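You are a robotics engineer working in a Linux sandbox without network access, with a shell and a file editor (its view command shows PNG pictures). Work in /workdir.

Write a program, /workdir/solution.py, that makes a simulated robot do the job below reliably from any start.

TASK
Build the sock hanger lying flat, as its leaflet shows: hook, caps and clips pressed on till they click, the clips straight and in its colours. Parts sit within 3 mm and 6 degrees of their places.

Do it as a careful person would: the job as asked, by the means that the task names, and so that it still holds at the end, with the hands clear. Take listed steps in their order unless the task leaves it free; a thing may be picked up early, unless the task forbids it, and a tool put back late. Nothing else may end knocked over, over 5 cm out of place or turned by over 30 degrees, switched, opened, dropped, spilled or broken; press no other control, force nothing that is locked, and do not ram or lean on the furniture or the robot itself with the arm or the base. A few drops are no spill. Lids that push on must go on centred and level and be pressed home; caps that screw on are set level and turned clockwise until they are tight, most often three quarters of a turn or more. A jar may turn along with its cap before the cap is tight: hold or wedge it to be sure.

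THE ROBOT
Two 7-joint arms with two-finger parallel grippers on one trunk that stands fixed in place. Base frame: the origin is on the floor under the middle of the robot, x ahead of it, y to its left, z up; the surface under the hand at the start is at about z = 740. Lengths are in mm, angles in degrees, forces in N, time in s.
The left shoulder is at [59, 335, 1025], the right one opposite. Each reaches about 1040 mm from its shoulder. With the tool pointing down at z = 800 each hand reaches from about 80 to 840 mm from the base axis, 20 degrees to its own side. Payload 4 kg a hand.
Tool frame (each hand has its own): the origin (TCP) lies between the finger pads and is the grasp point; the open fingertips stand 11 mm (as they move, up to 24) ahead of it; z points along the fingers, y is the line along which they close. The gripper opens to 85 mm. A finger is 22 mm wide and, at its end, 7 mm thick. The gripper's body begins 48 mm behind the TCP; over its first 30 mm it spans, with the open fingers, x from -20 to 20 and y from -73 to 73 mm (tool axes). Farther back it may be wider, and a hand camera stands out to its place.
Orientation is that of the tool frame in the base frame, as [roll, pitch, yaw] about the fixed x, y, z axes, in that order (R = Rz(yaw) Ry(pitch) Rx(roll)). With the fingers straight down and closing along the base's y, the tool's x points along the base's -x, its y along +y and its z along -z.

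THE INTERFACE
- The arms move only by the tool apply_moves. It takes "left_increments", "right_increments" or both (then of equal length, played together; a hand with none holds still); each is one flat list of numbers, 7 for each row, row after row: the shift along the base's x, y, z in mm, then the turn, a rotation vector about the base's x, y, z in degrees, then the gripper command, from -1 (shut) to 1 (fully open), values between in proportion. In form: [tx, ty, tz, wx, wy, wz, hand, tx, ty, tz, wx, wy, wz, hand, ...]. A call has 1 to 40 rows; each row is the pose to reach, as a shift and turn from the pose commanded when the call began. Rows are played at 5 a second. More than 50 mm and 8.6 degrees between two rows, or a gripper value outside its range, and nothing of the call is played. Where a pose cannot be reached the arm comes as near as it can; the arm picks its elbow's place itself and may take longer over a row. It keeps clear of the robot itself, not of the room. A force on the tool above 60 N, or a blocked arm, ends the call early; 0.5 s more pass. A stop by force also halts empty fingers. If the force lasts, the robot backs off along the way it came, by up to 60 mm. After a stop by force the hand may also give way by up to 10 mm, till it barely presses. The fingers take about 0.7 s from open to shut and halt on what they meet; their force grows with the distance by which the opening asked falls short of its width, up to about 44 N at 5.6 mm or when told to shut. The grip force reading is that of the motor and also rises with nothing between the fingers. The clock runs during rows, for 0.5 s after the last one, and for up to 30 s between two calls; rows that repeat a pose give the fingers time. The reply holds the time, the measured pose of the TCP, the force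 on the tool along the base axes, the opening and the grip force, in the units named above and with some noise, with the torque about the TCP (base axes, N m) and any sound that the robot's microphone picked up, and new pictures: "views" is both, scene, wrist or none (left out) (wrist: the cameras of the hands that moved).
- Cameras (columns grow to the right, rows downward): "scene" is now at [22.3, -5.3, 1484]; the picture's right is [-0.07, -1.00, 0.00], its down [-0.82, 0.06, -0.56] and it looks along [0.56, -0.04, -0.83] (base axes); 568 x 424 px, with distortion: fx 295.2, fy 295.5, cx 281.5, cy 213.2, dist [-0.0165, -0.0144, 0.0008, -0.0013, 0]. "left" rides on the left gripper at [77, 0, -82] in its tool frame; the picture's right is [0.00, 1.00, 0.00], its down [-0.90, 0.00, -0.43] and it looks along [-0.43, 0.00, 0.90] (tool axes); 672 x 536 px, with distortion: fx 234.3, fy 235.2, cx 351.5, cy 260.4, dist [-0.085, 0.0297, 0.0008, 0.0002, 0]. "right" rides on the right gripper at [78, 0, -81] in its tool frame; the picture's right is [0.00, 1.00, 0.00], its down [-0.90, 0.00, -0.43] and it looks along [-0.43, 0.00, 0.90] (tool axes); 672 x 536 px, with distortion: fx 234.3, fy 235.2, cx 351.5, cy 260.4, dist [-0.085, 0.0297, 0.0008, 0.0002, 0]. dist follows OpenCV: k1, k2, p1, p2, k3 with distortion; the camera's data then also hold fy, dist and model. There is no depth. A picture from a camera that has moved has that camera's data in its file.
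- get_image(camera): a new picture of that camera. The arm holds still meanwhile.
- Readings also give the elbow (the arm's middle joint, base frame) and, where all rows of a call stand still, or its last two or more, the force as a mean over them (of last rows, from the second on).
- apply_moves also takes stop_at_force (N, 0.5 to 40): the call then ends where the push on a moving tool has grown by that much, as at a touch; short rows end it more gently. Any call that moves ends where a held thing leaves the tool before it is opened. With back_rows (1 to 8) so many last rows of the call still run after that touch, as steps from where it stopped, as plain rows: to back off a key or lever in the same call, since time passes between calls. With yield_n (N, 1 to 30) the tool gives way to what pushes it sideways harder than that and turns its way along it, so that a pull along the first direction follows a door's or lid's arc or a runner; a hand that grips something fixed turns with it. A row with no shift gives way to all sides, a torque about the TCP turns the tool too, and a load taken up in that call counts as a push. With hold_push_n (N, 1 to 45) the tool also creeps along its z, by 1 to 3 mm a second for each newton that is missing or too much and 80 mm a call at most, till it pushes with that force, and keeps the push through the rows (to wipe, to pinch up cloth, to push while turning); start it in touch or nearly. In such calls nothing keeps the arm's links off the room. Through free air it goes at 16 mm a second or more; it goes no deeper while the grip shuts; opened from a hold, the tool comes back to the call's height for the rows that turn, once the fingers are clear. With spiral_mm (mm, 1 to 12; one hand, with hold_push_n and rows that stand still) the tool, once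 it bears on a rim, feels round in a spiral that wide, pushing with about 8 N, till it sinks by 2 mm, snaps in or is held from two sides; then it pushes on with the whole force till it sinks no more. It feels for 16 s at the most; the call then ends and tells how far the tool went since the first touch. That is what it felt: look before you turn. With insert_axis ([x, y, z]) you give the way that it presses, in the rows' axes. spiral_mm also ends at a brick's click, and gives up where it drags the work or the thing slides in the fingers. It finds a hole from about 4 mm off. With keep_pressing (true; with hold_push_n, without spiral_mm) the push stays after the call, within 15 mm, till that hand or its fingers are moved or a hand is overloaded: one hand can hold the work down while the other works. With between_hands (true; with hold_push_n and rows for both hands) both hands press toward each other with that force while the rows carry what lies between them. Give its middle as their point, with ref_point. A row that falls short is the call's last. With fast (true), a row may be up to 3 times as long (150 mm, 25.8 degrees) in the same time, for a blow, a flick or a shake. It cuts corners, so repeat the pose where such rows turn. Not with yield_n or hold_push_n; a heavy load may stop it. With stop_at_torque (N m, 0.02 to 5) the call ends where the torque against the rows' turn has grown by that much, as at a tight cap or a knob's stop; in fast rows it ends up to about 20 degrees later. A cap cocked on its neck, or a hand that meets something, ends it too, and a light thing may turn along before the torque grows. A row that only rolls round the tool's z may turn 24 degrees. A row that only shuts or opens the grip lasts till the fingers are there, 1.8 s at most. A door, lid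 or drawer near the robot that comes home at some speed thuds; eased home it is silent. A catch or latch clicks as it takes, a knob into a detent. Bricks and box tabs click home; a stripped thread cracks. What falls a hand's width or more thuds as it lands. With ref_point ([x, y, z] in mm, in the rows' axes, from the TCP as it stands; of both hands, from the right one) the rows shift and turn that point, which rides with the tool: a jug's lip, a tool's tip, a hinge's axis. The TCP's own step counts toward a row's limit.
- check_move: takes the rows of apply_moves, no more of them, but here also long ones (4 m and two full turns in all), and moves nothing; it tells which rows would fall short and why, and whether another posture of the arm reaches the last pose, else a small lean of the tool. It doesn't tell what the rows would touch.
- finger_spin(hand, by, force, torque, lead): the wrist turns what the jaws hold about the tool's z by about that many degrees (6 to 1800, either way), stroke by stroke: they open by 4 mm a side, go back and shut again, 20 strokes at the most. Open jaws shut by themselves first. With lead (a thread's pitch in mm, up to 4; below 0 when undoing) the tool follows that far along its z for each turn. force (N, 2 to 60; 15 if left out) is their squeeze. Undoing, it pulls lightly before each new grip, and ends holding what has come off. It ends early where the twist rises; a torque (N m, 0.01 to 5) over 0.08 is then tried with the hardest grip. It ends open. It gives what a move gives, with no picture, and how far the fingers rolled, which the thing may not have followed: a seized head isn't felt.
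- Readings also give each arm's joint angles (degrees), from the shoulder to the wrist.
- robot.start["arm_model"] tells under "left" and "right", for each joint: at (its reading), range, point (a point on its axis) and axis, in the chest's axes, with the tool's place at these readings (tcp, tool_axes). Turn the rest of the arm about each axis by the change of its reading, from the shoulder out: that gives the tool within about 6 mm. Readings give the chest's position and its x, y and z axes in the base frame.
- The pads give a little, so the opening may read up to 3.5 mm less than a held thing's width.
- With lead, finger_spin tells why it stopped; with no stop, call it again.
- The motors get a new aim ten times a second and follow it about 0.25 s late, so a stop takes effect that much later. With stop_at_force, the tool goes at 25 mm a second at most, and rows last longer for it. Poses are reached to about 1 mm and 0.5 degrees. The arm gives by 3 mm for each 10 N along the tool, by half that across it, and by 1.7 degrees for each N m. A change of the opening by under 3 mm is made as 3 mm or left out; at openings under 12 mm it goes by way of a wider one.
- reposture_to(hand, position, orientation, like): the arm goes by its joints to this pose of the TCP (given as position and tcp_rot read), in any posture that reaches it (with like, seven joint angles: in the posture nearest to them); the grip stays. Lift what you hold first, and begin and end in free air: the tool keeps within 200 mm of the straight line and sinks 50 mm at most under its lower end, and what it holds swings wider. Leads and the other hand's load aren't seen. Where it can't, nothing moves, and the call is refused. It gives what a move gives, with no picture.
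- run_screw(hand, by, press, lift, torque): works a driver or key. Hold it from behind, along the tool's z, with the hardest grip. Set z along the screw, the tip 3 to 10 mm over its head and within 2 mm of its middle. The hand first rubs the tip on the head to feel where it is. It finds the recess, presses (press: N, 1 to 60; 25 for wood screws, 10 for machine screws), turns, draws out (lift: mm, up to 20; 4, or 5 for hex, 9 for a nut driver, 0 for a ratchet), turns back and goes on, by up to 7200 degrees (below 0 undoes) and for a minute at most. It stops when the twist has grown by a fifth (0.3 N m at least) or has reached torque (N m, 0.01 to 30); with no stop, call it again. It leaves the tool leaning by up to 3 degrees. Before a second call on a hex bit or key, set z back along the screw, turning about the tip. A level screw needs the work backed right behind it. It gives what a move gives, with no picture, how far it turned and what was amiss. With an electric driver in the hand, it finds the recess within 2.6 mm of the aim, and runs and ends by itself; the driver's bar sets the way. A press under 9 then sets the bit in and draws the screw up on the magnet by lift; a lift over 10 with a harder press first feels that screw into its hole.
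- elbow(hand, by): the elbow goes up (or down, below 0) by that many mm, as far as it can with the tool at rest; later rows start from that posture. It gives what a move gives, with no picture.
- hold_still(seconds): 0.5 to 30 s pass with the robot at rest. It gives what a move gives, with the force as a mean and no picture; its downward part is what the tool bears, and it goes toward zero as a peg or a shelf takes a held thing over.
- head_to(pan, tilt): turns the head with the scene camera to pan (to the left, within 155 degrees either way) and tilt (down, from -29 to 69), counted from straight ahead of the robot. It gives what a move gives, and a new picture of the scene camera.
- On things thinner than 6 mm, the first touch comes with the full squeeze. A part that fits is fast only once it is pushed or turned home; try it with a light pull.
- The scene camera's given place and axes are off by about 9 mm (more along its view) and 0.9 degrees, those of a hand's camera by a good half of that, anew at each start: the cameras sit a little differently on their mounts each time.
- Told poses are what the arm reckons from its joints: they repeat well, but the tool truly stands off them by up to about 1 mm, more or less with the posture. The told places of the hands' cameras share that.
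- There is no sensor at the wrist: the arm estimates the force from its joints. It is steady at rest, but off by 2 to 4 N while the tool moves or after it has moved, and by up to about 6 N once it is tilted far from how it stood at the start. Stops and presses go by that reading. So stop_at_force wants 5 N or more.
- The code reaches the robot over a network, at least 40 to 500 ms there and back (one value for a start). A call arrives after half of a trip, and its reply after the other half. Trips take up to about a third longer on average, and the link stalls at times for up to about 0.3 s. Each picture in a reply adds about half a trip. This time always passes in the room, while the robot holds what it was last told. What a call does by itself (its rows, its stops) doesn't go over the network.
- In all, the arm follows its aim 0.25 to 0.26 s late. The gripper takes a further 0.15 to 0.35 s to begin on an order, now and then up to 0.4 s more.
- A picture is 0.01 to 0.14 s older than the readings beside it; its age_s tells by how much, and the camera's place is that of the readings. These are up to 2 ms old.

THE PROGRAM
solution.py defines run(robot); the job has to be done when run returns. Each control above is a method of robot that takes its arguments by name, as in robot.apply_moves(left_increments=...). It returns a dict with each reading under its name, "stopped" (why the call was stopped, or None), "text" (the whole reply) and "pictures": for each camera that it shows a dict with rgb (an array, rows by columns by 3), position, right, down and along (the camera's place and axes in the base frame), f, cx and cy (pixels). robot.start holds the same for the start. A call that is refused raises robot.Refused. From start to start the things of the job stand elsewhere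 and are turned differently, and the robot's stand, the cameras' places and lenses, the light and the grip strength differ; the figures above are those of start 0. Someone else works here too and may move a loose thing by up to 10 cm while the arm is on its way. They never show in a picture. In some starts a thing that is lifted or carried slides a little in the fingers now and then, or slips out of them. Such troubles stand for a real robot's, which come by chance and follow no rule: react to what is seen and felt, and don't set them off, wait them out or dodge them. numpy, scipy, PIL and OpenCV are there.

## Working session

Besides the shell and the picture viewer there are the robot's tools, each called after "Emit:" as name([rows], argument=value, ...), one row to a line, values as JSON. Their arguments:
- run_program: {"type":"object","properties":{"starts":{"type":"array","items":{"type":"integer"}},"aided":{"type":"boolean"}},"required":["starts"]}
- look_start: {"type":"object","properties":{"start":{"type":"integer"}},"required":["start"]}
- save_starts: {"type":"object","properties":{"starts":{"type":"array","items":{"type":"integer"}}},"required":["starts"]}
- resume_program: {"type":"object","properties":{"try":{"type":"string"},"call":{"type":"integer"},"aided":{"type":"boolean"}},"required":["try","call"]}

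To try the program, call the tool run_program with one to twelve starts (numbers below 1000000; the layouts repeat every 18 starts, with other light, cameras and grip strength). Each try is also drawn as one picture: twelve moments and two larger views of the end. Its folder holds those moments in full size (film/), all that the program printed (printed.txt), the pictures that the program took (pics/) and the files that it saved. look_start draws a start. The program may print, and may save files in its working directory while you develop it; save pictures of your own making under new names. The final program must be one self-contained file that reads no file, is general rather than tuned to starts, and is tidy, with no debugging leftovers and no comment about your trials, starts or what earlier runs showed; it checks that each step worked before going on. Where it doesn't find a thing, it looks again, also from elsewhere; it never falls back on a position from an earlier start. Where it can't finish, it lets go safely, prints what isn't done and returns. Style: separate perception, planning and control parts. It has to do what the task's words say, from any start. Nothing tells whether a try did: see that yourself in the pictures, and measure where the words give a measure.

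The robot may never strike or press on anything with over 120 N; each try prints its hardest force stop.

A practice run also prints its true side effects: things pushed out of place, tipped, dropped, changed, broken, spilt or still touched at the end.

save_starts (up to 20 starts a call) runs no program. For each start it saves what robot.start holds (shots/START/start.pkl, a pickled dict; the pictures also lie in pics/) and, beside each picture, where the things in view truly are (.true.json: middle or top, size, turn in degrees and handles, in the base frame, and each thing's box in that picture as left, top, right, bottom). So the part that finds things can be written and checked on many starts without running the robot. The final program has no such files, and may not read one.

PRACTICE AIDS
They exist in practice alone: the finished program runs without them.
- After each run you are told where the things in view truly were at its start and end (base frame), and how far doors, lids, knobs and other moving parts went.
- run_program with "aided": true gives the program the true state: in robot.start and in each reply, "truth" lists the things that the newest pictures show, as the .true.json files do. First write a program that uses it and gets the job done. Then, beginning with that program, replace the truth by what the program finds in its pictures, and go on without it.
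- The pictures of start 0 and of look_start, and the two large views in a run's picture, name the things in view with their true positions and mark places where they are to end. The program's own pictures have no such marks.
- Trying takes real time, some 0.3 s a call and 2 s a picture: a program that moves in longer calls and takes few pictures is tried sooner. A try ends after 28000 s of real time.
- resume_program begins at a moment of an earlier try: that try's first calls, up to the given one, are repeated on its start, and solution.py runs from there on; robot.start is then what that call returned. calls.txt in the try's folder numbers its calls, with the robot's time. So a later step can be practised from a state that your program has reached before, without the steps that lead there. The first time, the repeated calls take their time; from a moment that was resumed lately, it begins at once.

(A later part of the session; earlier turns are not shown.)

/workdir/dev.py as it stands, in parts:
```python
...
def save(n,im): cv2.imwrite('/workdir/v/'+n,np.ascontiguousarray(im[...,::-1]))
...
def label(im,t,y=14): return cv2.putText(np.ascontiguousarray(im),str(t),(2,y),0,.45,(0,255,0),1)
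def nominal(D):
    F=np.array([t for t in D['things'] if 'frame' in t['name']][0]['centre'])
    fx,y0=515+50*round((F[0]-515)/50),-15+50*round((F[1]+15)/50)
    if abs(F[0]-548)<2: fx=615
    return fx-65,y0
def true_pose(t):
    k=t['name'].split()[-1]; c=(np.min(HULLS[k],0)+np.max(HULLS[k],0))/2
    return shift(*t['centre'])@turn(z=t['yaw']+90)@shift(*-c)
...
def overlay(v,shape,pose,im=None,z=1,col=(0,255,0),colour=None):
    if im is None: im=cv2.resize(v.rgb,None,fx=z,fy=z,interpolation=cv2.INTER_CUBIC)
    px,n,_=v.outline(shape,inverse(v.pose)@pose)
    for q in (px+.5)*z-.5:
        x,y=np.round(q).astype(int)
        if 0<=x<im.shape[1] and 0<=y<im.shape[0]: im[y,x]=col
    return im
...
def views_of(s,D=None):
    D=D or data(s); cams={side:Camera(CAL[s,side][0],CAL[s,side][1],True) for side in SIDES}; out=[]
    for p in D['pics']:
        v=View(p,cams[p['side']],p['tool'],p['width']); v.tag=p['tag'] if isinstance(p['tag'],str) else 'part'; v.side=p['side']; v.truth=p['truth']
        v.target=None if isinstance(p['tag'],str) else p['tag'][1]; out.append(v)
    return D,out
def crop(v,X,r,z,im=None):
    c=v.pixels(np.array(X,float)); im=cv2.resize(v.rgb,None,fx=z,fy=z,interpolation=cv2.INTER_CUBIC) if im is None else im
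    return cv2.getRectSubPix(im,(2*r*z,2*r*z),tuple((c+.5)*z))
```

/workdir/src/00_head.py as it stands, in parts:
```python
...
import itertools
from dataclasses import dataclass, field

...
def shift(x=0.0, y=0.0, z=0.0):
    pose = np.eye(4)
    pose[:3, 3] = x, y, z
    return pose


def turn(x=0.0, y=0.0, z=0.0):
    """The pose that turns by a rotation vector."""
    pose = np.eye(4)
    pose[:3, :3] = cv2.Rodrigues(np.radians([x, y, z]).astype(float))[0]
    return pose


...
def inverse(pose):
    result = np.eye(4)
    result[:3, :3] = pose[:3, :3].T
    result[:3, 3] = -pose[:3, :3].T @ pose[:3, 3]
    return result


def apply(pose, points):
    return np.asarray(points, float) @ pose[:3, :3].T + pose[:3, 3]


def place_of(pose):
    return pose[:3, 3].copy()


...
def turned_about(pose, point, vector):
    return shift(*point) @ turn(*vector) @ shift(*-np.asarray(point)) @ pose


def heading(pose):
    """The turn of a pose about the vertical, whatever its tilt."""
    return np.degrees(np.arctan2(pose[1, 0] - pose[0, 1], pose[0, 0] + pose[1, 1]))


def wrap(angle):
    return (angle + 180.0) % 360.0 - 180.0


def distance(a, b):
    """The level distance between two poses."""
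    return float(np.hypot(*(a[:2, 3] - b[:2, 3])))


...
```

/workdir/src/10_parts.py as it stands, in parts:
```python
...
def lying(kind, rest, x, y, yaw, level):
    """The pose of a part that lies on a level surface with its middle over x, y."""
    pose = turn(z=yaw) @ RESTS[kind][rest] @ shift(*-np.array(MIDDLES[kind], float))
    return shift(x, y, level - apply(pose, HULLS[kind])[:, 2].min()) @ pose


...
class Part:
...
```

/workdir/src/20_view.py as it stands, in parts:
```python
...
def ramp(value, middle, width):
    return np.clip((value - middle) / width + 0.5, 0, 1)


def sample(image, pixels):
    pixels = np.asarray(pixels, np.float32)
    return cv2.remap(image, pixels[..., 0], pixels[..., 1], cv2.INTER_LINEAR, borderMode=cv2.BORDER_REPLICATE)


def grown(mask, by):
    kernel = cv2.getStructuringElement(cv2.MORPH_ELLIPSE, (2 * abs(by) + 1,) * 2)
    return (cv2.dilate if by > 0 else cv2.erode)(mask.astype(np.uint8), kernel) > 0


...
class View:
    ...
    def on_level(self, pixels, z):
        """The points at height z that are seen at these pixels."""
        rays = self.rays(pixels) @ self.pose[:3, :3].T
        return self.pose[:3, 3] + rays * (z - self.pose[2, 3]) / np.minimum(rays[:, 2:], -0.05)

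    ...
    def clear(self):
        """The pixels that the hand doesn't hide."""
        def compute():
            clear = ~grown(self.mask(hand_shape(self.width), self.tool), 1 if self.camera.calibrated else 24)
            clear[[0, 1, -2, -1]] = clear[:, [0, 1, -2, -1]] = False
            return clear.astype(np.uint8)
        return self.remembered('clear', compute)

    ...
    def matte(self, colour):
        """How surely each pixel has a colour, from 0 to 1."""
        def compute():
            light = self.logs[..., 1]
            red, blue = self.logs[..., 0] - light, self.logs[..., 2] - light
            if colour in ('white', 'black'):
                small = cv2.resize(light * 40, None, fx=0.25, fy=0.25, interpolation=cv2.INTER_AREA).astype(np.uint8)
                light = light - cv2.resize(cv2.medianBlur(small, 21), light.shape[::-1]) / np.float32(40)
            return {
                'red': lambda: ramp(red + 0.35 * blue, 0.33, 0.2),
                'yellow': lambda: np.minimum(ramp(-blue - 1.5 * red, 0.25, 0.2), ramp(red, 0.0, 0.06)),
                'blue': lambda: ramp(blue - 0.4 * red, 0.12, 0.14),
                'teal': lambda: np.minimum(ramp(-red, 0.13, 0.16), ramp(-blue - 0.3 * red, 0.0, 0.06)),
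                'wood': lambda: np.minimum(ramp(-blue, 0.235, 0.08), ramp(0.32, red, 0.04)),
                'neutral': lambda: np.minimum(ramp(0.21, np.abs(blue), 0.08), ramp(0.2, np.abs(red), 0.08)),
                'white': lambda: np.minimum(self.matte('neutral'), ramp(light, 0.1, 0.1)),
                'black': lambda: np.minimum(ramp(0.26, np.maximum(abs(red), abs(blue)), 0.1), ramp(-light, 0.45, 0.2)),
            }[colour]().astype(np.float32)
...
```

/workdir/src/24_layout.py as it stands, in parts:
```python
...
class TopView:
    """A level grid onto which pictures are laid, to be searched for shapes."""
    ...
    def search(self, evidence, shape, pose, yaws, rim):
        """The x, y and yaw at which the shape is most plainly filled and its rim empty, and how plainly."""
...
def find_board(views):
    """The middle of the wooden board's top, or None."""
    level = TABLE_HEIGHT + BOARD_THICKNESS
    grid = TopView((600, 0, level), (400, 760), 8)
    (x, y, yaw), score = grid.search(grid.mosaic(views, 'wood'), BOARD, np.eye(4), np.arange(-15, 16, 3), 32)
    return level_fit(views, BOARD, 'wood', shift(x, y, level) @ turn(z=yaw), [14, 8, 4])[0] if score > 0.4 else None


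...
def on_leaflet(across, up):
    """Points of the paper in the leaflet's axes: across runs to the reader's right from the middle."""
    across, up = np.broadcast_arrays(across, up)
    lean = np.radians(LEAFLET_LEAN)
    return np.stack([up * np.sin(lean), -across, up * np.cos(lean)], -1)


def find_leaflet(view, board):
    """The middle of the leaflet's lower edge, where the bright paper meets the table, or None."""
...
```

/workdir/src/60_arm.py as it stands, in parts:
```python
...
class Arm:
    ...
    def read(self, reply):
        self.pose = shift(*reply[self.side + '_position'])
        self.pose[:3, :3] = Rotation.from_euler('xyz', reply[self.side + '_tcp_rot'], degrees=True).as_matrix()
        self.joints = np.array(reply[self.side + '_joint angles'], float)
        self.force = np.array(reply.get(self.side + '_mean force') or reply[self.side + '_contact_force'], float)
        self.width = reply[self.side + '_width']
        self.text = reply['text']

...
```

View /workdir/v/ov.png

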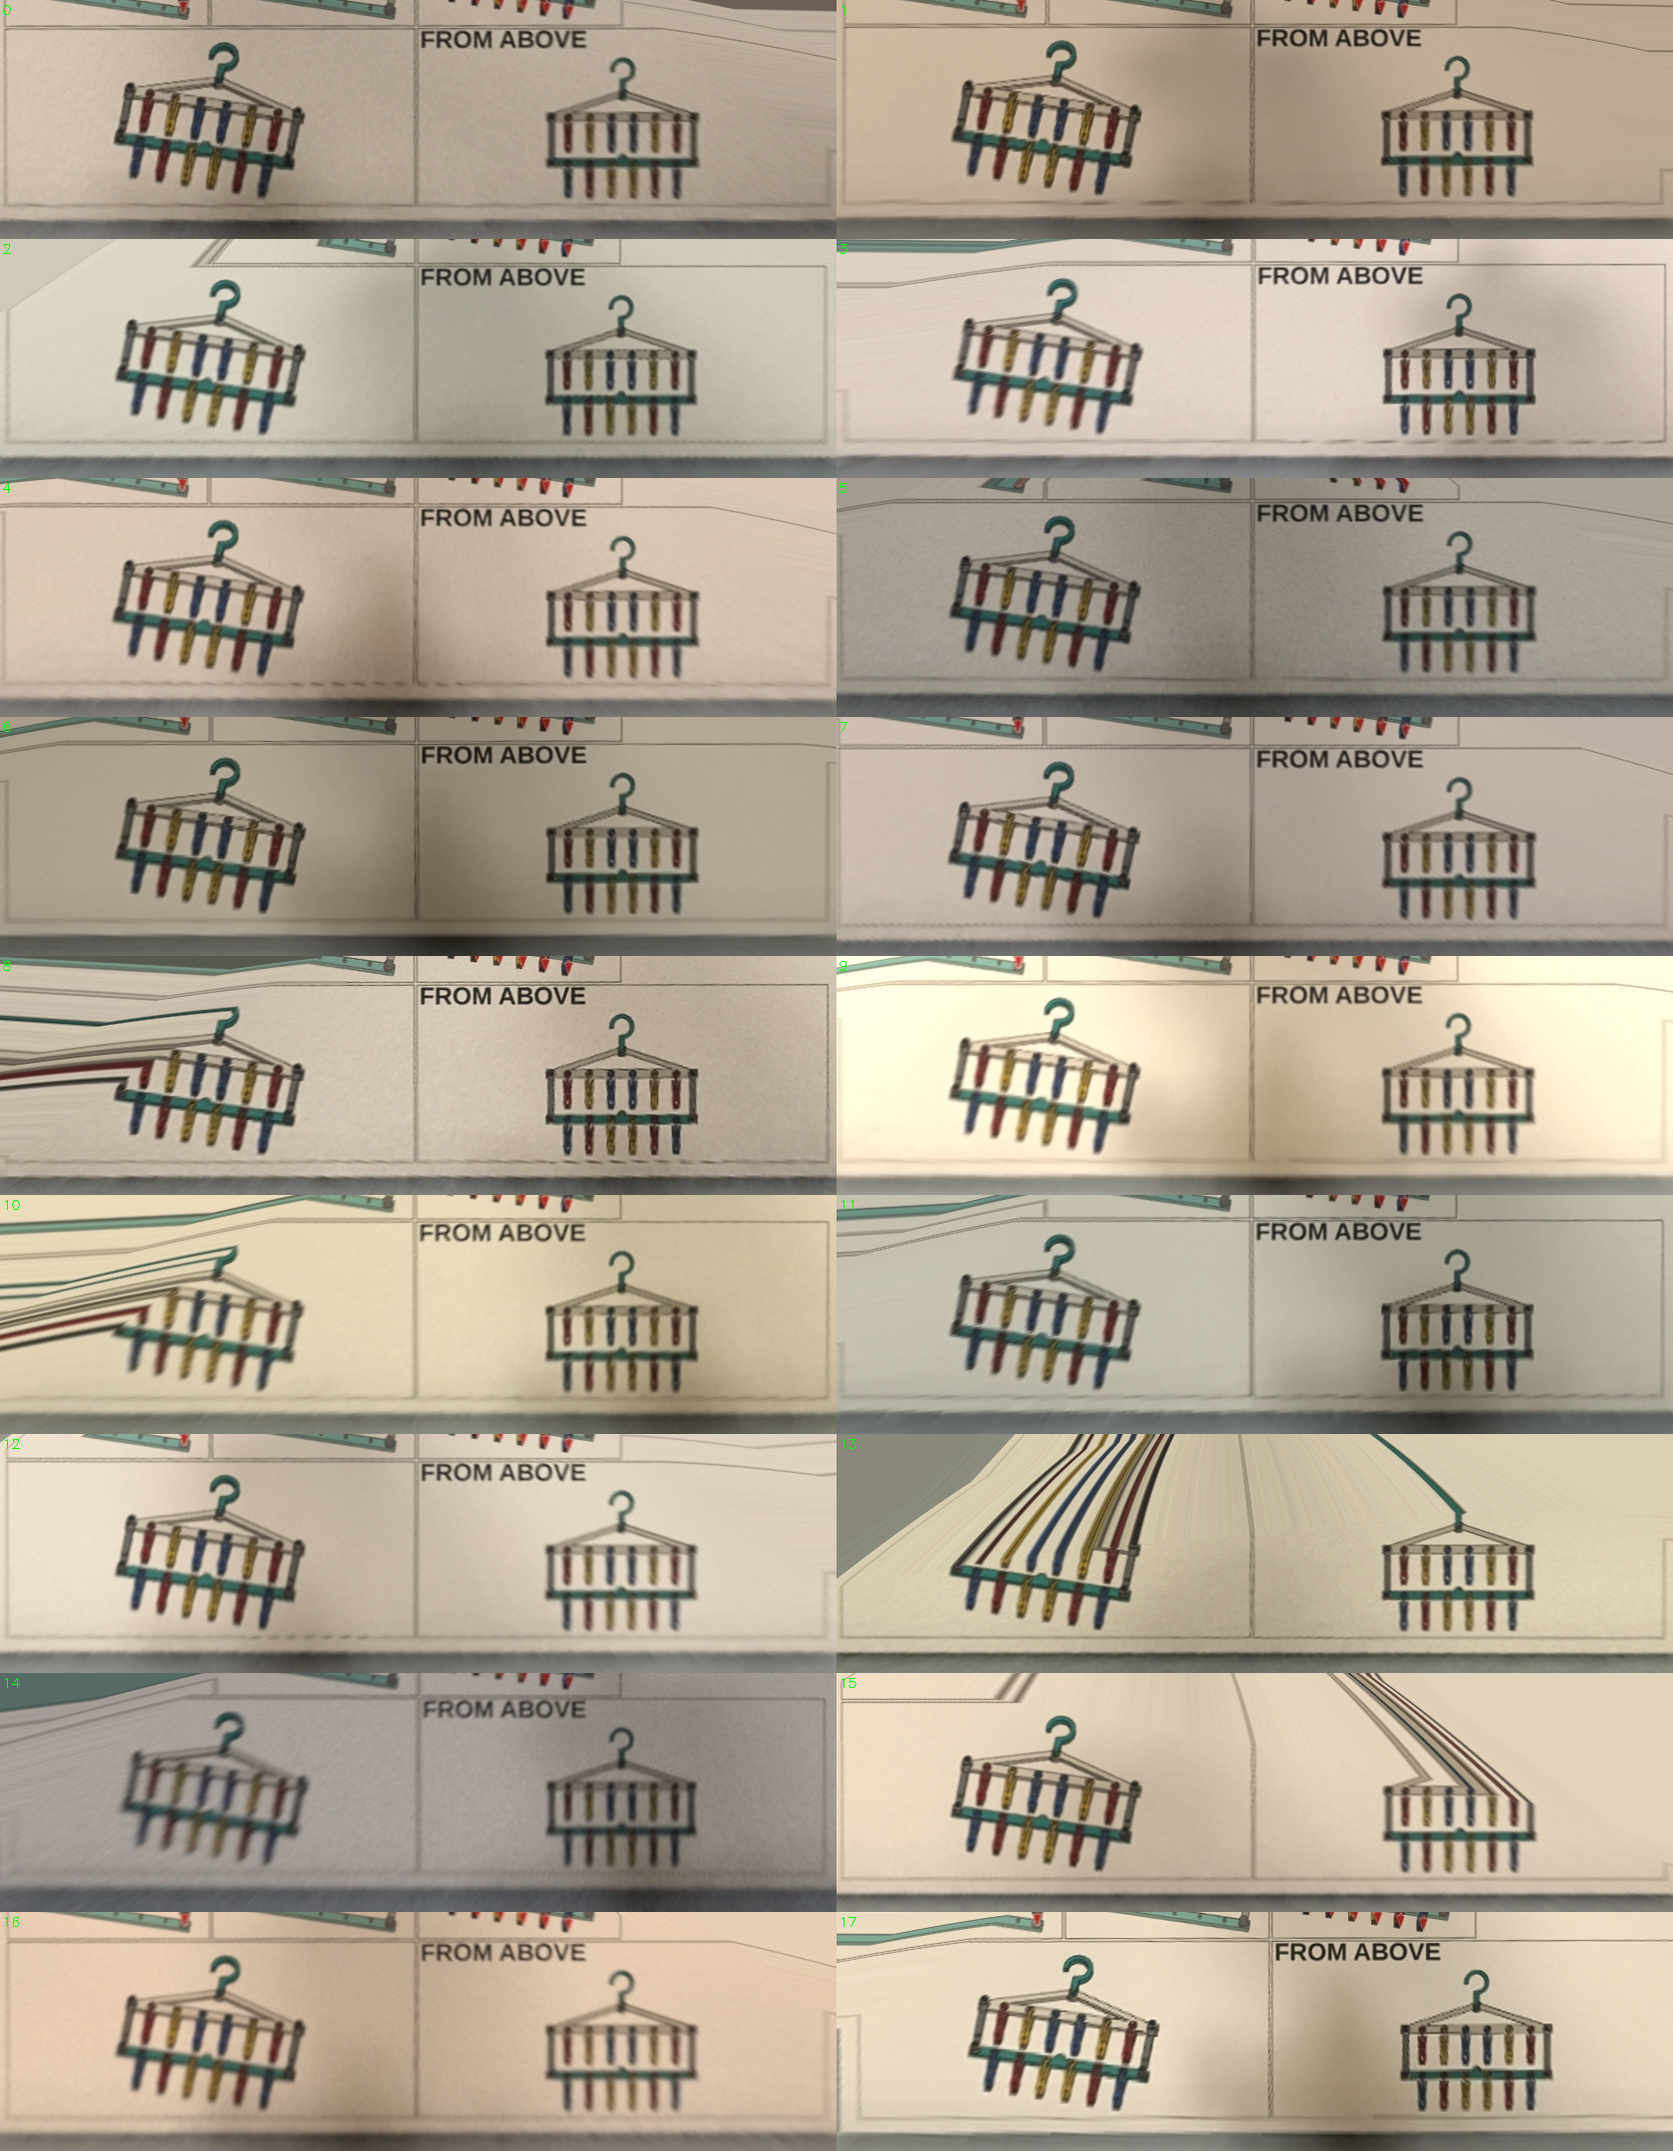

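```bash
cd /workdir && cat >> src/24_layout.py <<'E'


PLAN_MIDDLE, PLAN_ROWS, PLAN_SCALE = 102.0, (41.5, 17.5), 0.234  # the leaflet's drawing "from above"


def read_colours(view, leaflet):
    """The colours of the frame's and the bar's clips from left to right, or None."""
    step, reach = 0.5, 14.0
    across, up = np.meshgrid(PLAN_MIDDLE + np.arange(-55, 55, step), np.arange(-8, 66, step))
    pixels = view.pixels(apply(leaflet, on_leaflet(across, up)))
    logs = sample(view.logs, pixels)
    logs = (logs - np.median(logs, axis=(0, 1))) * sample(view.clear, pixels)[..., None]
    strokes = cv2.blur(logs, (int(2.5 / step), int(9 / step)))
    tints = np.stack([strokes[..., 0] - strokes[..., 1], strokes[..., 2] - strokes[..., 1]], -1)
    rows = np.round((np.repeat(PLAN_ROWS, 6) - up[0, 0]) / step).astype(int)
    columns = np.round((PLAN_MIDDLE - PLAN_SCALE * np.tile(CLIP_PINS, 2) - across[0, 0]) / step).astype(int)
    dark, gap = -strokes[..., 1], round(PLAN_SCALE * CLIP_PINS[2] / step)
    shifts = itertools.product(range(-int(8 / step), int(8 / step)), range(-int(reach / step), int(reach / step)))
    down, right = max(shifts, key=lambda s: np.sum(
        2 * dark[rows + s[0], columns + s[1]] - dark[rows + s[0], columns + s[1] + gap]
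        - dark[rows + s[0], columns + s[1] - gap] + 4 * np.linalg.norm(tints[rows + s[0], columns + s[1]], axis=1)))
    matches = tints[rows + down, columns + right] @ np.array([[1.0, 0.0], [0.1, -1.0], [-0.6, 0.8]]).T
    ranked = np.sort(matches, axis=1)
    if (ranked[:, 2] - ranked[:, 1]).min() < 0.06:
        return None
    colours = [CLIP_COLOURS[i] for i in np.argmax(matches, axis=1)]
    return colours[:6], colours[6:]
E
cat > t_leaf.py <<'E'
from dev import *
for s in range(18):
    D,ws=views_of(s); bx,y0=nominal(D)
    B=find_board([v for v in ws if v.tag=='survey'])
    r=[]
    for v in ws:
        if v.tag=='leaflet':
            L=find_leaflet(v,B); c=None if L is None else read_colours(v,L)
            r.append(c and ''.join(x[0] for x in c[0])+' '+''.join(x[0] for x in c[1]))
    print(s,r)
E
python t_leaf.py
```

```text
0 ['rybbyr bryyrb', 'rybbyr bryyrb']
1 ['rybbyr bryyrb', 'rybbyr bryyrb']
2 ['rybbyr bryyrb', 'rybbyr bryyrb']
3 ['rybbyr bryyrb', 'rybbyr bryyrb']
4 ['rybbyr bryyrb', 'rybbyr bryyrb']
5 ['rybbyr bryyrb', 'rybbyr bryyrb']
6 ['rybbyr bryyrb', 'rybbyr bryyrb']
7 ['rybbyr bryyrb', 'rybbyr bryyrb']
8 ['rybbyr bryyrb', 'rybbyr bryyrb']
9 ['rybbyr bryyrb', 'rybbyr bryyrb']
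10 ['rybbyr bryyrb', None]
11 ['rybbyr bryyrb', 'rybbyr bryyrb']
12 ['rybbyr bryyrb', 'rybbyr bryyrb']
13 ['rybbyr bryyrb', 'rybbyr bryyrb']
14 ['rybbyr bryyrb', None]
15 ['rybbyr bryyrb', 'rybbyr bryyrb']
16 ['rybbyr bryyrb', 'rybbyr bryyrb']
17 ['rybbyr bryyrb', 'rybbyr bryyrb']
```

```bash
cd /workdir && cat > src/26_find.py <<'E'


# ======================================================================================
# Perception: the parts
# ======================================================================================

class Relief:
    """The height of the table, the board and some parts, on a 1 mm grid."""
    CORNER, SIZE = np.array([100, -900]), (1000, 1800)

    def __init__(self, board, parts=()):
        self.board = board
        self.heights = np.full(self.SIZE, board[2, 3] - BOARD_THICKNESS, np.float32)
        solids = [apply(board, box(-BOARD_DEPTH / 2, BOARD_DEPTH / 2, -BOARD_WIDTH / 2, BOARD_WIDTH / 2, 0, 0)[0])]
        solids += [apply(part.pose, solid) for part in parts for solid in SHAPES[part.kind]]
        for solid in sorted(solids, key=lambda solid: solid[:, 2].max()):
            corners = np.round((solid[:, :2] - self.CORNER)[:, ::-1] * 16).astype(np.int32)
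            cv2.fillConvexPoly(self.heights, cv2.convexHull(corners), float(solid[:, 2].max()), cv2.LINE_8, 4)

    def at(self, points):
        index = np.clip(np.round(points[..., :2] - self.CORNER).astype(int), 0, np.array(self.SIZE) - 1)
        return self.heights[index[..., 0], index[..., 1]]

    def on_table(self, point):
        x, y, _ = apply(inverse(self.board), point)
        return -BOARD_DEPTH / 2 - TABLE_RIM - 25 < x < BOARD_DEPTH / 2 + 230 and abs(y) < TABLE_WIDTH / 2 - 15

    def settle(self, kind, rest, x, y, yaw):
        """The pose in which a part comes to lie lowest with its middle over x, y."""
        pose = lying(kind, rest, x, y, yaw, 0.0)
        middle, points = apply(pose, MIDDLES[kind]), apply(pose, CLOUDS[kind])
        under = self.at(points)
        if np.ptp(under) == 0:
            return shift(z=under[0]) @ pose
        slopes = np.linspace(-0.45, 0.45, 31)
        slopes = np.array(list(itertools.product(slopes, slopes)), np.float32)
        bearing = points[:, 2] < points[:, 2].min() + 11
        arms = np.float32(apply(turn(z=-yaw), points - middle)[bearing, :2])
        lifts = (np.float32(under - points[:, 2])[bearing] - slopes @ arms.T).max(1)
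        best = np.argmin(lifts + np.linalg.norm(slopes, axis=1))
        tilt = apply(turn(z=yaw), np.degrees(np.arctan([slopes[best, 1], -slopes[best, 0], 0])))
        return shift(z=lifts[best]) @ turned_about(pose, middle, tilt)


def refit(view, relief, part, reaches, hidden=None):
    """The part as it lies according to this view, scored by its outline and its colour."""
    colour, pose, found = part.colour, part.pose, 0.0
    for reach in reaches:
        pivot = shift(*apply(pose, MIDDLES[part.kind]))
        spin = 0 if part.kind == 'cap' and part.rest != 1 else 15
        pose, found = fit(view, SHAPES[part.kind], colour, pose, pivot, [8, 8, 0, 0, 0, spin], [reach], hidden)
        if reach > 2:
            part = replace(part, pose=pose)
            pose = relief.settle(part.kind, part.rest, *part.middle[:2], part.yaw)
    inside = view.mask(SHAPES[part.kind], pose)
    shown = inside & (view.clear > 0) if hidden is None else inside & (view.clear > 0) & ~hidden
    if shown.sum() < 0.3 * inside.sum() + 10:
        return replace(part, pose=pose, score=0.0)
    filled = 1.0 if colour in ('grey', 'black') else min(1.0, view.matte(colour)[shown].mean() + 0.1)
    return replace(part, pose=pose, score=found * filled)


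def best_fit(view, relief, guesses, hidden=None):
    """The one of several guesses at a part that matches the view best."""
    guesses = sorted((refit(view, relief, guess, [6, 4], hidden) for guess in guesses), key=lambda part: -part.score)
    guesses = [refit(view, relief, guess, [3, 2, 2], hidden) for guess in guesses[:4]]
    return max(guesses, key=lambda part: part.score + (0.04 if part.rest == 0 else 0))


def patches(mask, least):
    """The pixels of each patch in a mask."""
    count, labels, stats, _ = cv2.connectedComponentsWithStats(mask.astype(np.uint8))
    return [np.argwhere(labels == i)[:, ::-1] for i in range(1, count) if stats[i, cv2.CC_STAT_AREA] >= least]


def find_coloured(view, relief, colour, wanted, hidden):
    """The clips, or the hook and the bar, at the places that are wanted."""
    level, parts = relief.board[2, 3] + 6, []
    mask = (view.matte(colour) > 0.5) & (view.clear > 0) & ~hidden
    queue = patches(grown(grown(mask, 1), -1), 60)
    while queue:
        pixels = queue.pop()
        points = view.on_level(pixels[::3], level)
        centre, sides, _ = cv2.minAreaRect(np.float32(points[:, :2]))
        centre, length = np.r_[centre, level], max(sides)
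        if not 45 < length < 420 or not relief.on_table(centre) or not wanted(points).any():
            continue
        kind = 'clip' if colour != 'teal' else 'bar' if length > 150 else 'hook'
        image = np.full(mask.shape, -1, np.float32)
        image[pixels[:, 1], pixels[:, 0]] = 1
        grid = TopView(centre, [length / 2 + 25] * 2, 4 if kind == 'bar' else 2)
        evidence, seen = grid.lay(view, image)
        guesses = []
        for rest in range(len(RESTS[kind])):
            if rest == 0 or kind == 'hook':
                (x, y, yaw), _ = grid.search(evidence * seen, SHAPES[kind], lying(kind, rest, 0, 0, 0, 0),
                                             range(0, 360, 3 if kind == 'bar' else 8), 8)
            guesses += [Part(kind, colour, relief.settle(kind, rest, x, y, yaw + flip), rest)
                        for flip in ((0,) if kind == 'hook' else (0, 180))]
        part = best_fit(view, relief, guesses, hidden)
        if part.score > 0.35:
            parts.append(part)
            queue += patches((image > 0) & ~grown(view.mask(SHAPES[kind], part.pose), 3), max(60, len(pixels) // 4))
    return parts
E
sed -i 's/from dataclasses import dataclass, field/from dataclasses import dataclass, field, replace/' src/00_head.py
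cat > t_find.py <<'E'
from dev import *
def match(p,things):
    c=apply(p.pose,(HULLS[p.kind].min(0)+HULLS[p.kind].max(0))/2)
    ts=[t for t in things if t['name'].split()[-1]==p.kind and t['name'].split()[0]==p.colour]
    if not ts: return None,None
    t=min(ts,key=lambda t:np.linalg.norm(t['centre']-c)); return t,c-t['centre']
if __name__=='__main__':
  tag=sys.argv[1]; R=[]; bad=[]
  for s in eval(sys.argv[2]):
    D,ws=views_of(s); B=find_board([v for v in ws if v.tag=='survey']); rel=Relief(B)
    for v in ws:
        if v.tag!=tag: continue
        t0=time.time(); ps=[]
        cam=place_of(v.pose)
        for col in CLIP_COLOURS+('teal',):
            ps+=find_coloured(v,rel,col,lambda P:np.linalg.norm((P-cam)[:,:2],axis=1)<.7*(cam[2]-749),np.zeros(v.rgb.shape[:2],bool))
        for p in ps:
            t,e=match(p,D['things'])
            tilt=np.degrees(np.arccos(np.clip(p.pose[2,2],-1,1))); inside=(v.clear[v.mask(SHAPES[p.kind],p.pose)]).mean()
            px=v.pixels(apply(p.pose,HULLS[p.kind])); whole=inside>.97 and (px>3).all() and (px<[668,532]).all()
            if t is None or np.linalg.norm(e)>25: 
                if whole: bad.append(label(crop(v,p.middle,70,2,overlay(v,SHAPES[p.kind],p.pose,z=2)),f'{s} ? {p.kind} r{p.rest} {p.score:.2f}'))
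                continue
            dy=wrap(heading(p.pose)-t['yaw']-90) if t['tilt']<45 else 0
            if not whole: continue
            R.append((p.kind,*e,dy,tilt-t['tilt'],p.score))
            if np.abs(e).max()>3.5 or abs(dy)>3 or abs(tilt-t['tilt'])>7 or p.score<.65:
                bad.append(label(label(crop(v,p.middle,70,2,overlay(v,SHAPES[p.kind],p.pose,z=2)),f"{s} r{p.rest} {p.score:.2f} t{t['tilt']}/{tilt:.0f}"),f'{e.round(1)} {dy:.0f}',30))
    print(s,len(ps),'%.1fs'%(time.time()-t0),end='; ',flush=True)
  for k in ('clip','hook','bar'):
    a=np.array([r[1:] for r in R if r[0]==k]); print('\n',k,len(a),'median',np.median(a,0),'p90',np.percentile(abs(a),90,0),'score p5',np.percentile(a[:,-1],5))
  print(len(bad))
  if bad: save('ov.png',grid(bad[:42],7))
E
python t_find.py survey "range(18)"
```

```text
0 4 0.7s; 1 7 1.1s; 2 4 0.7s; 3 3 0.6s; 4 7 0.9s; 5 6 0.9s; 6 6 1.0s; 7 7 1.2s; 8 5 0.8s; 9 6 0.8s; 10 6 0.8s; 11 6 0.9s; 12 6 1.0s; 13 12 1.8s; 14 6 0.8s; 15 6 0.9s; 16 5 0.8s; 17 6 1.0s; 
 clip 258 median [-0.1   0.    0.    0.02  0.    0.72] p90 [ 1.76  1.79  0.63  1.65 29.83  0.83] score p5 0.5103155821561813

 hook 19 median [ 0.54 -0.06  0.    0.1   0.    0.8 ] p90 [1.14 1.33 0.01 0.85 0.14 0.83] score p5 0.7424235664043175

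 bar 30 median [-0.7   0.6   0.5  -0.02  0.    0.87] p90 [1.46 2.48 0.5  0.31 0.   0.92] score p5 0.8394928812980652
283
```

View /workdir/v/ov.png

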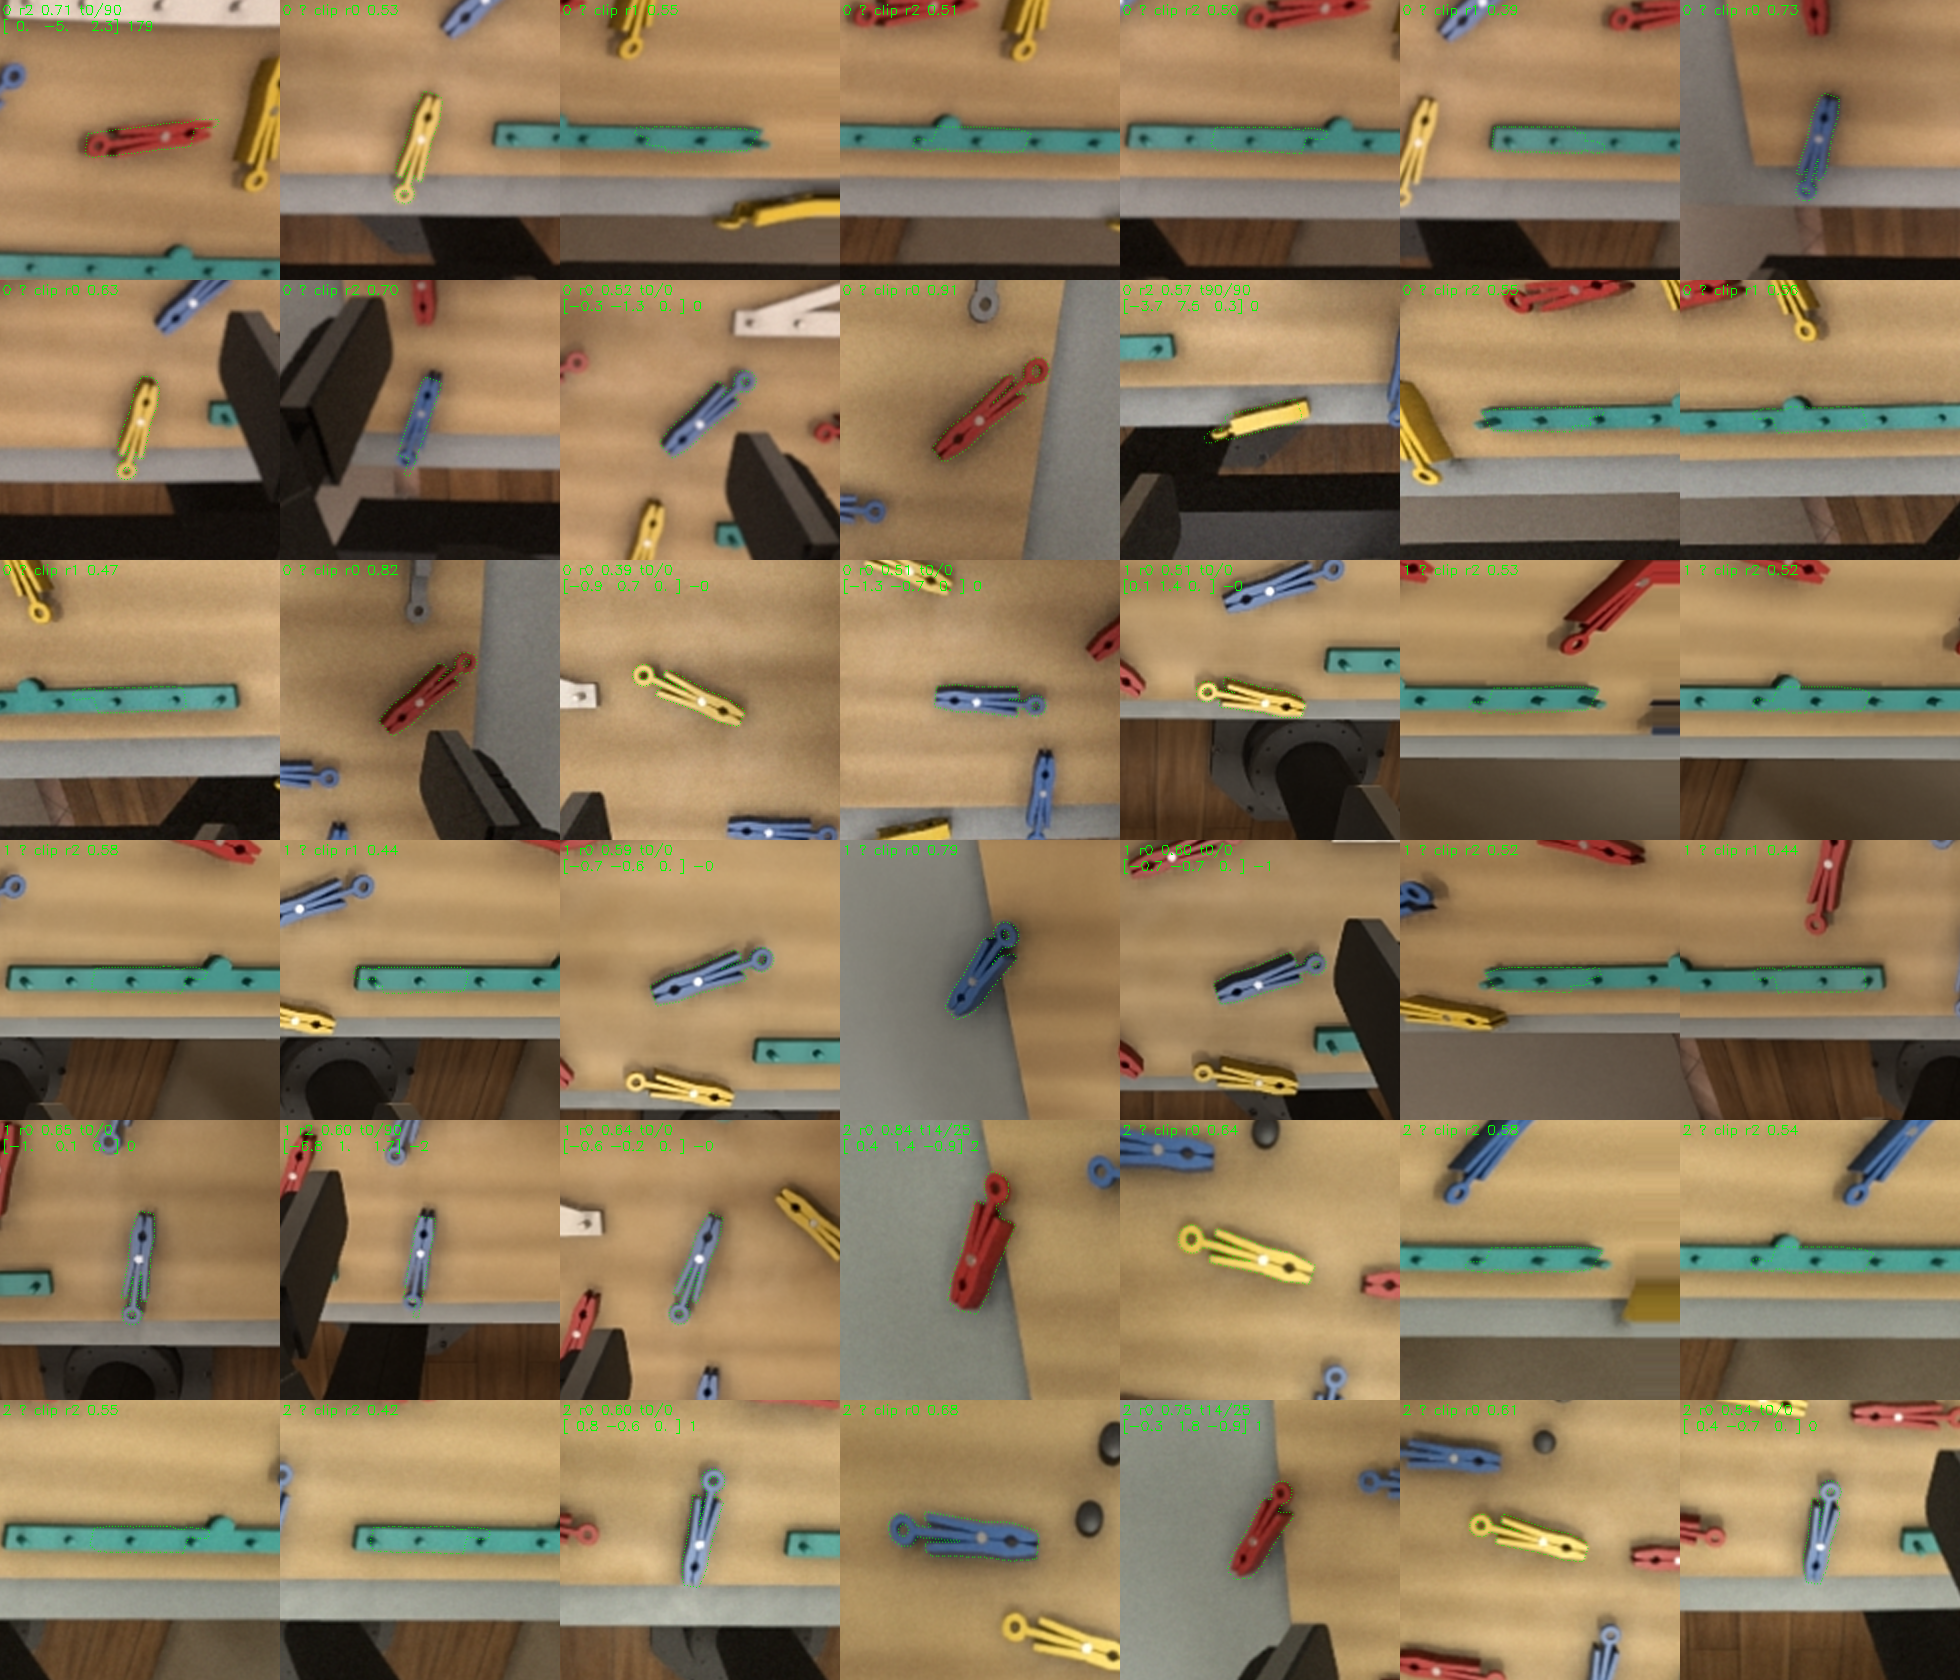

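```bash
cd /workdir && cat > t_col.py <<'E'
from dev import *
S={}
for s in range(0,18):
    D,ws=views_of(s)
    for v in ws[::2]:
        if v.tag not in('survey','part','cal'): continue
        for t in D['things']:
            k=t['name'].split()[-1]
            if t['tilt']!=0: continue
            P=true_pose(t)
            if distance(P,v.pose)>v.pose[2,3]-749: continue
            m=grown(v.mask(SHAPES[k],P),-2)&(v.clear>0)
            l=v.logs[m][::3]; S.setdefault(t['name'].split()[0],[]).append(np.c_[l[:,0]-l[:,1],l[:,2]-l[:,1]])
        B=shift(nominal(D)[0]+10,nominal(D)[1],749)
        l,seen=TopView(place_of(B),(150,400),20).lay(v,v.logs); l=l[seen]; S.setdefault('wood',[]).append(np.c_[l[:,0]-l[:,1],l[:,2]-l[:,1]])
        l,seen=TopView(place_of(B)+[220,0,-9],(30,550),10).lay(v,v.logs); l=l[seen]; S.setdefault('table',[]).append(np.c_[l[:,0]-l[:,1],l[:,2]-l[:,1]])
im=np.full((900,1100,3),255,np.uint8)
cols=dict(red=(255,0,0),yellow=(200,170,0),blue=(0,0,255),teal=(0,170,150),white=(255,0,255),grey=(120,120,120),black=(0,0,0),wood=(150,80,0),table=(0,255,0))
for k,a in S.items():
    a=np.vstack(a); a=a[np.random.permutation(len(a))[:6000]]
    x=np.clip((a[:,0]+1)*500,0,1099).astype(int); y=np.clip((0.7-a[:,1])*400,0,899).astype(int); im[y,x]=cols[k]
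    print(k,np.percentile(a,[2,50,98],0).T.ravel())
for a in np.arange(-1,1.2,.2): cv2.putText(im,'%.1f'%a,(int((a+1)*500),890),0,.4,(0,0,0)); im[::4,min(1099,int(round((a+1)*500)))]=0
for b in np.arange(-1.4,.7,.2): cv2.putText(im,'%.1f'%b,(0,int((.7-b)*400)),0,.4,(0,0,0)); im[int(round((.7-b)*400)),::4]=0
save('ov.png',im)
E
python t_col.py
```

```text
red [ 0.31  0.9   1.37 -0.42 -0.1  -0.04]
white [ 0.03  0.06  0.15 -0.21 -0.09 -0.07]
teal [-0.75 -0.5  -0.04 -0.29 -0.07 -0.04]
grey [ 0.02  0.04  0.16 -0.24 -0.05 -0.03]
blue [-0.41 -0.2   0.1  -0.07  0.3   0.47]
wood [-0.39  0.2   0.3  -0.41 -0.34 -0.04]
table [-0.    0.02  0.21 -0.37 -0.06 -0.04]
black [ 0.02  0.09  0.26 -0.42 -0.09 -0.04]
yellow [ 0.09  0.2   0.34 -1.47 -0.88 -0.28]
```

View /workdir/v/ov.png

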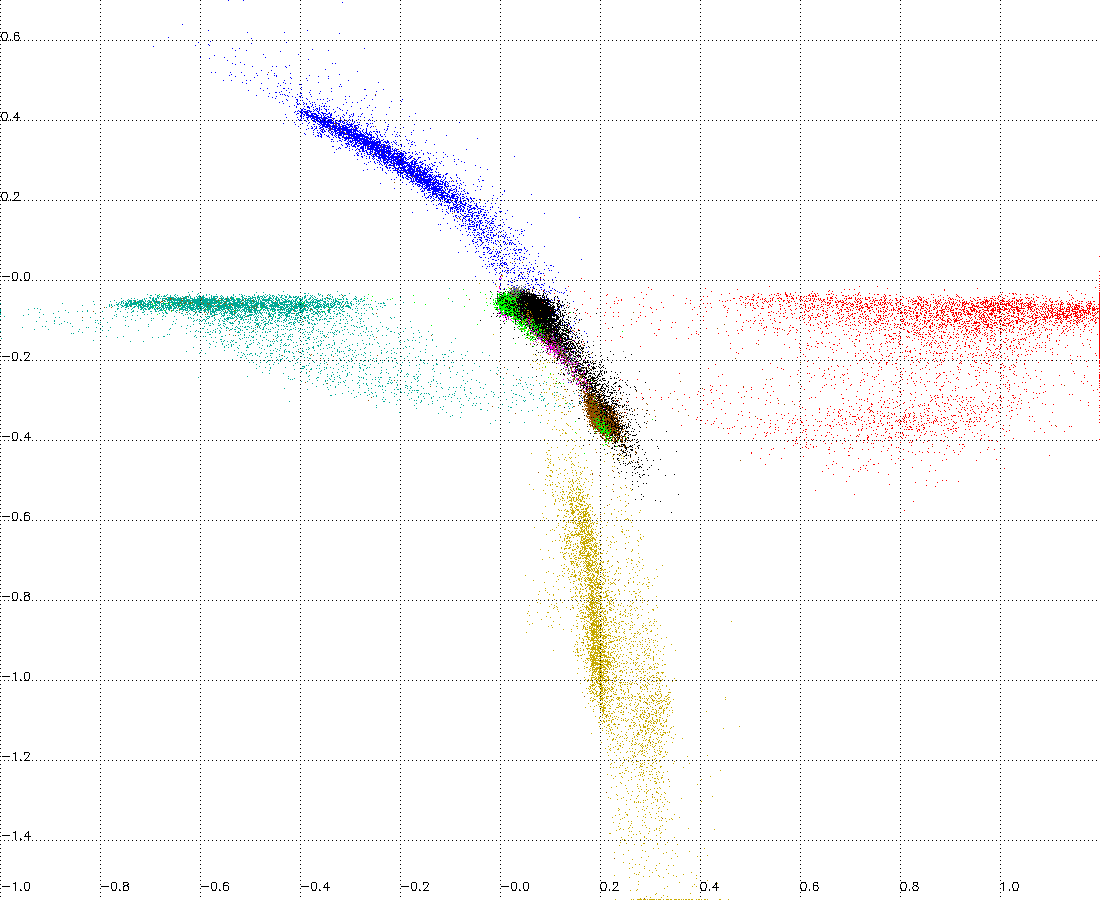

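```bash
cd /workdir && python - <<'E'
p='src/20_view.py'; s=open(p).read()
old=s[s.index("                'red': lambda: ramp(red + 0.35"):s.index("                'wood': lambda")]
new='''                'red': lambda: ramp(red + 0.5 * blue, 0.22, 0.2),
                'yellow': lambda: np.minimum(ramp(-blue - 1.7 * red, 0.15, 0.14), ramp(red - 0.5 * blue, 0.25, 0.08)),
                'blue': lambda: ramp(blue, 0.05, 0.12),
                'teal': lambda: np.minimum(ramp(-red - 0.5 * blue, 0.2, 0.16), ramp(0.02, blue, 0.06)),
'''
s=s.replace(old,new); open(p,'w').write(s)
p='src/26_find.py'; s=open(p).read()
old=s[s.index("    inside = view.mask(SHAPES[part.kind], pose)"):s.index("def best_fit")]
new='''    inside = view.mask(SHAPES[part.kind], pose)
    clear = view.clear > 0 if hidden is None else (view.clear > 0) & ~hidden
    if (inside & clear).sum() < 0.3 * inside.sum() + 10:
        found = 0.0
    elif colour not in ('grey', 'black'):
        matte = view.matte(colour)
        found = (found + matte[inside & clear].mean()) / 2 - matte[grown(inside, 6) & ~inside & clear].mean()
    return replace(part, pose=pose, score=found)


'''
s=s.replace(old,new); open(p,'w').write(s)
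E
sed -i "s/if whole: bad.append/if whole and p.score<.6: bad.append/; s/or abs(tilt-t\['tilt'\])>7 or p.score<.65/or abs(tilt-t['tilt'])>15 or p.score<.55/" t_find.py
python t_find.py survey "range(18)"; cp v/ov.png v/ov2.png;  python t_find.py part "range(0,18)"
```

```text
0 4 0.6s; 1 7 1.2s; 2 5 0.9s; 3 4 0.6s; 4 7 1.0s; 5 6 0.8s; 6 6 0.8s; 7 7 1.0s; 8 5 0.7s; 9 6 0.8s; 10 6 0.9s; 11 6 0.8s; 12 6 0.8s; 13 8 1.4s; 14 6 0.9s; 15 6 0.7s; 16 5 0.6s; 17 6 0.7s; 
 clip 259 median [-0.09  0.01  0.    0.03  0.    0.8 ] p90 [1.6  1.56 0.15 1.21 0.   0.86] score p5 0.6980527162551879

 hook 19 median [ 0.53 -0.06  0.    0.14  0.    0.84] p90 [1.15 1.36 0.01 0.84 0.14 0.86] score p5 0.810706102848053

 bar 31 median [-0.71  0.44  0.5  -0.02  0.    0.89] p90 [1.45 2.42 0.5  0.33 0.   0.91] score p5 0.7111835181713104
17
0 0 0.0s; 1 3 0.4s; 2 2 0.3s; 3 1 0.1s; 4 0 0.0s; 5 2 0.4s; 6 1 0.2s; 7 2 0.4s; 8 1 0.1s; 9 0 0.0s; 10 0 0.0s; 11 0 0.0s; 12 3 0.7s; 13 2 0.5s; 14 1 0.1s; 15 0 0.0s; 16 0 0.0s; 17 0 0.0s; 
 clip 307 median [-0.03 -0.18  0.    0.    0.    0.83] p90 [1.26 1.17 0.   0.53 0.   0.89] score p5 0.7223458647727966

 hook 39 median [-0.17 -0.15  0.    0.01  0.    0.81] p90 [1.13 1.68 0.03 0.77 0.14 0.84] score p5 0.7360247433185577

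 bar 18 median [ 0.21 -0.06  0.5  -0.01  0.    0.94] p90 [1.18 0.98 0.5  0.35 0.3  0.95] score p5 0.8656460344791412
6/workdir/src/26_find.py:61: RuntimeWarning: Mean of empty slice.
  found = (found + matte[inside & clear].mean()) / 2 - matte[grown(inside, 6) & ~inside & clear].mean()
numpy/_core/_methods.py:144: RuntimeWarning: invalid value encountered in divide
  ret = ret.dtype.type(ret / rcount)
```

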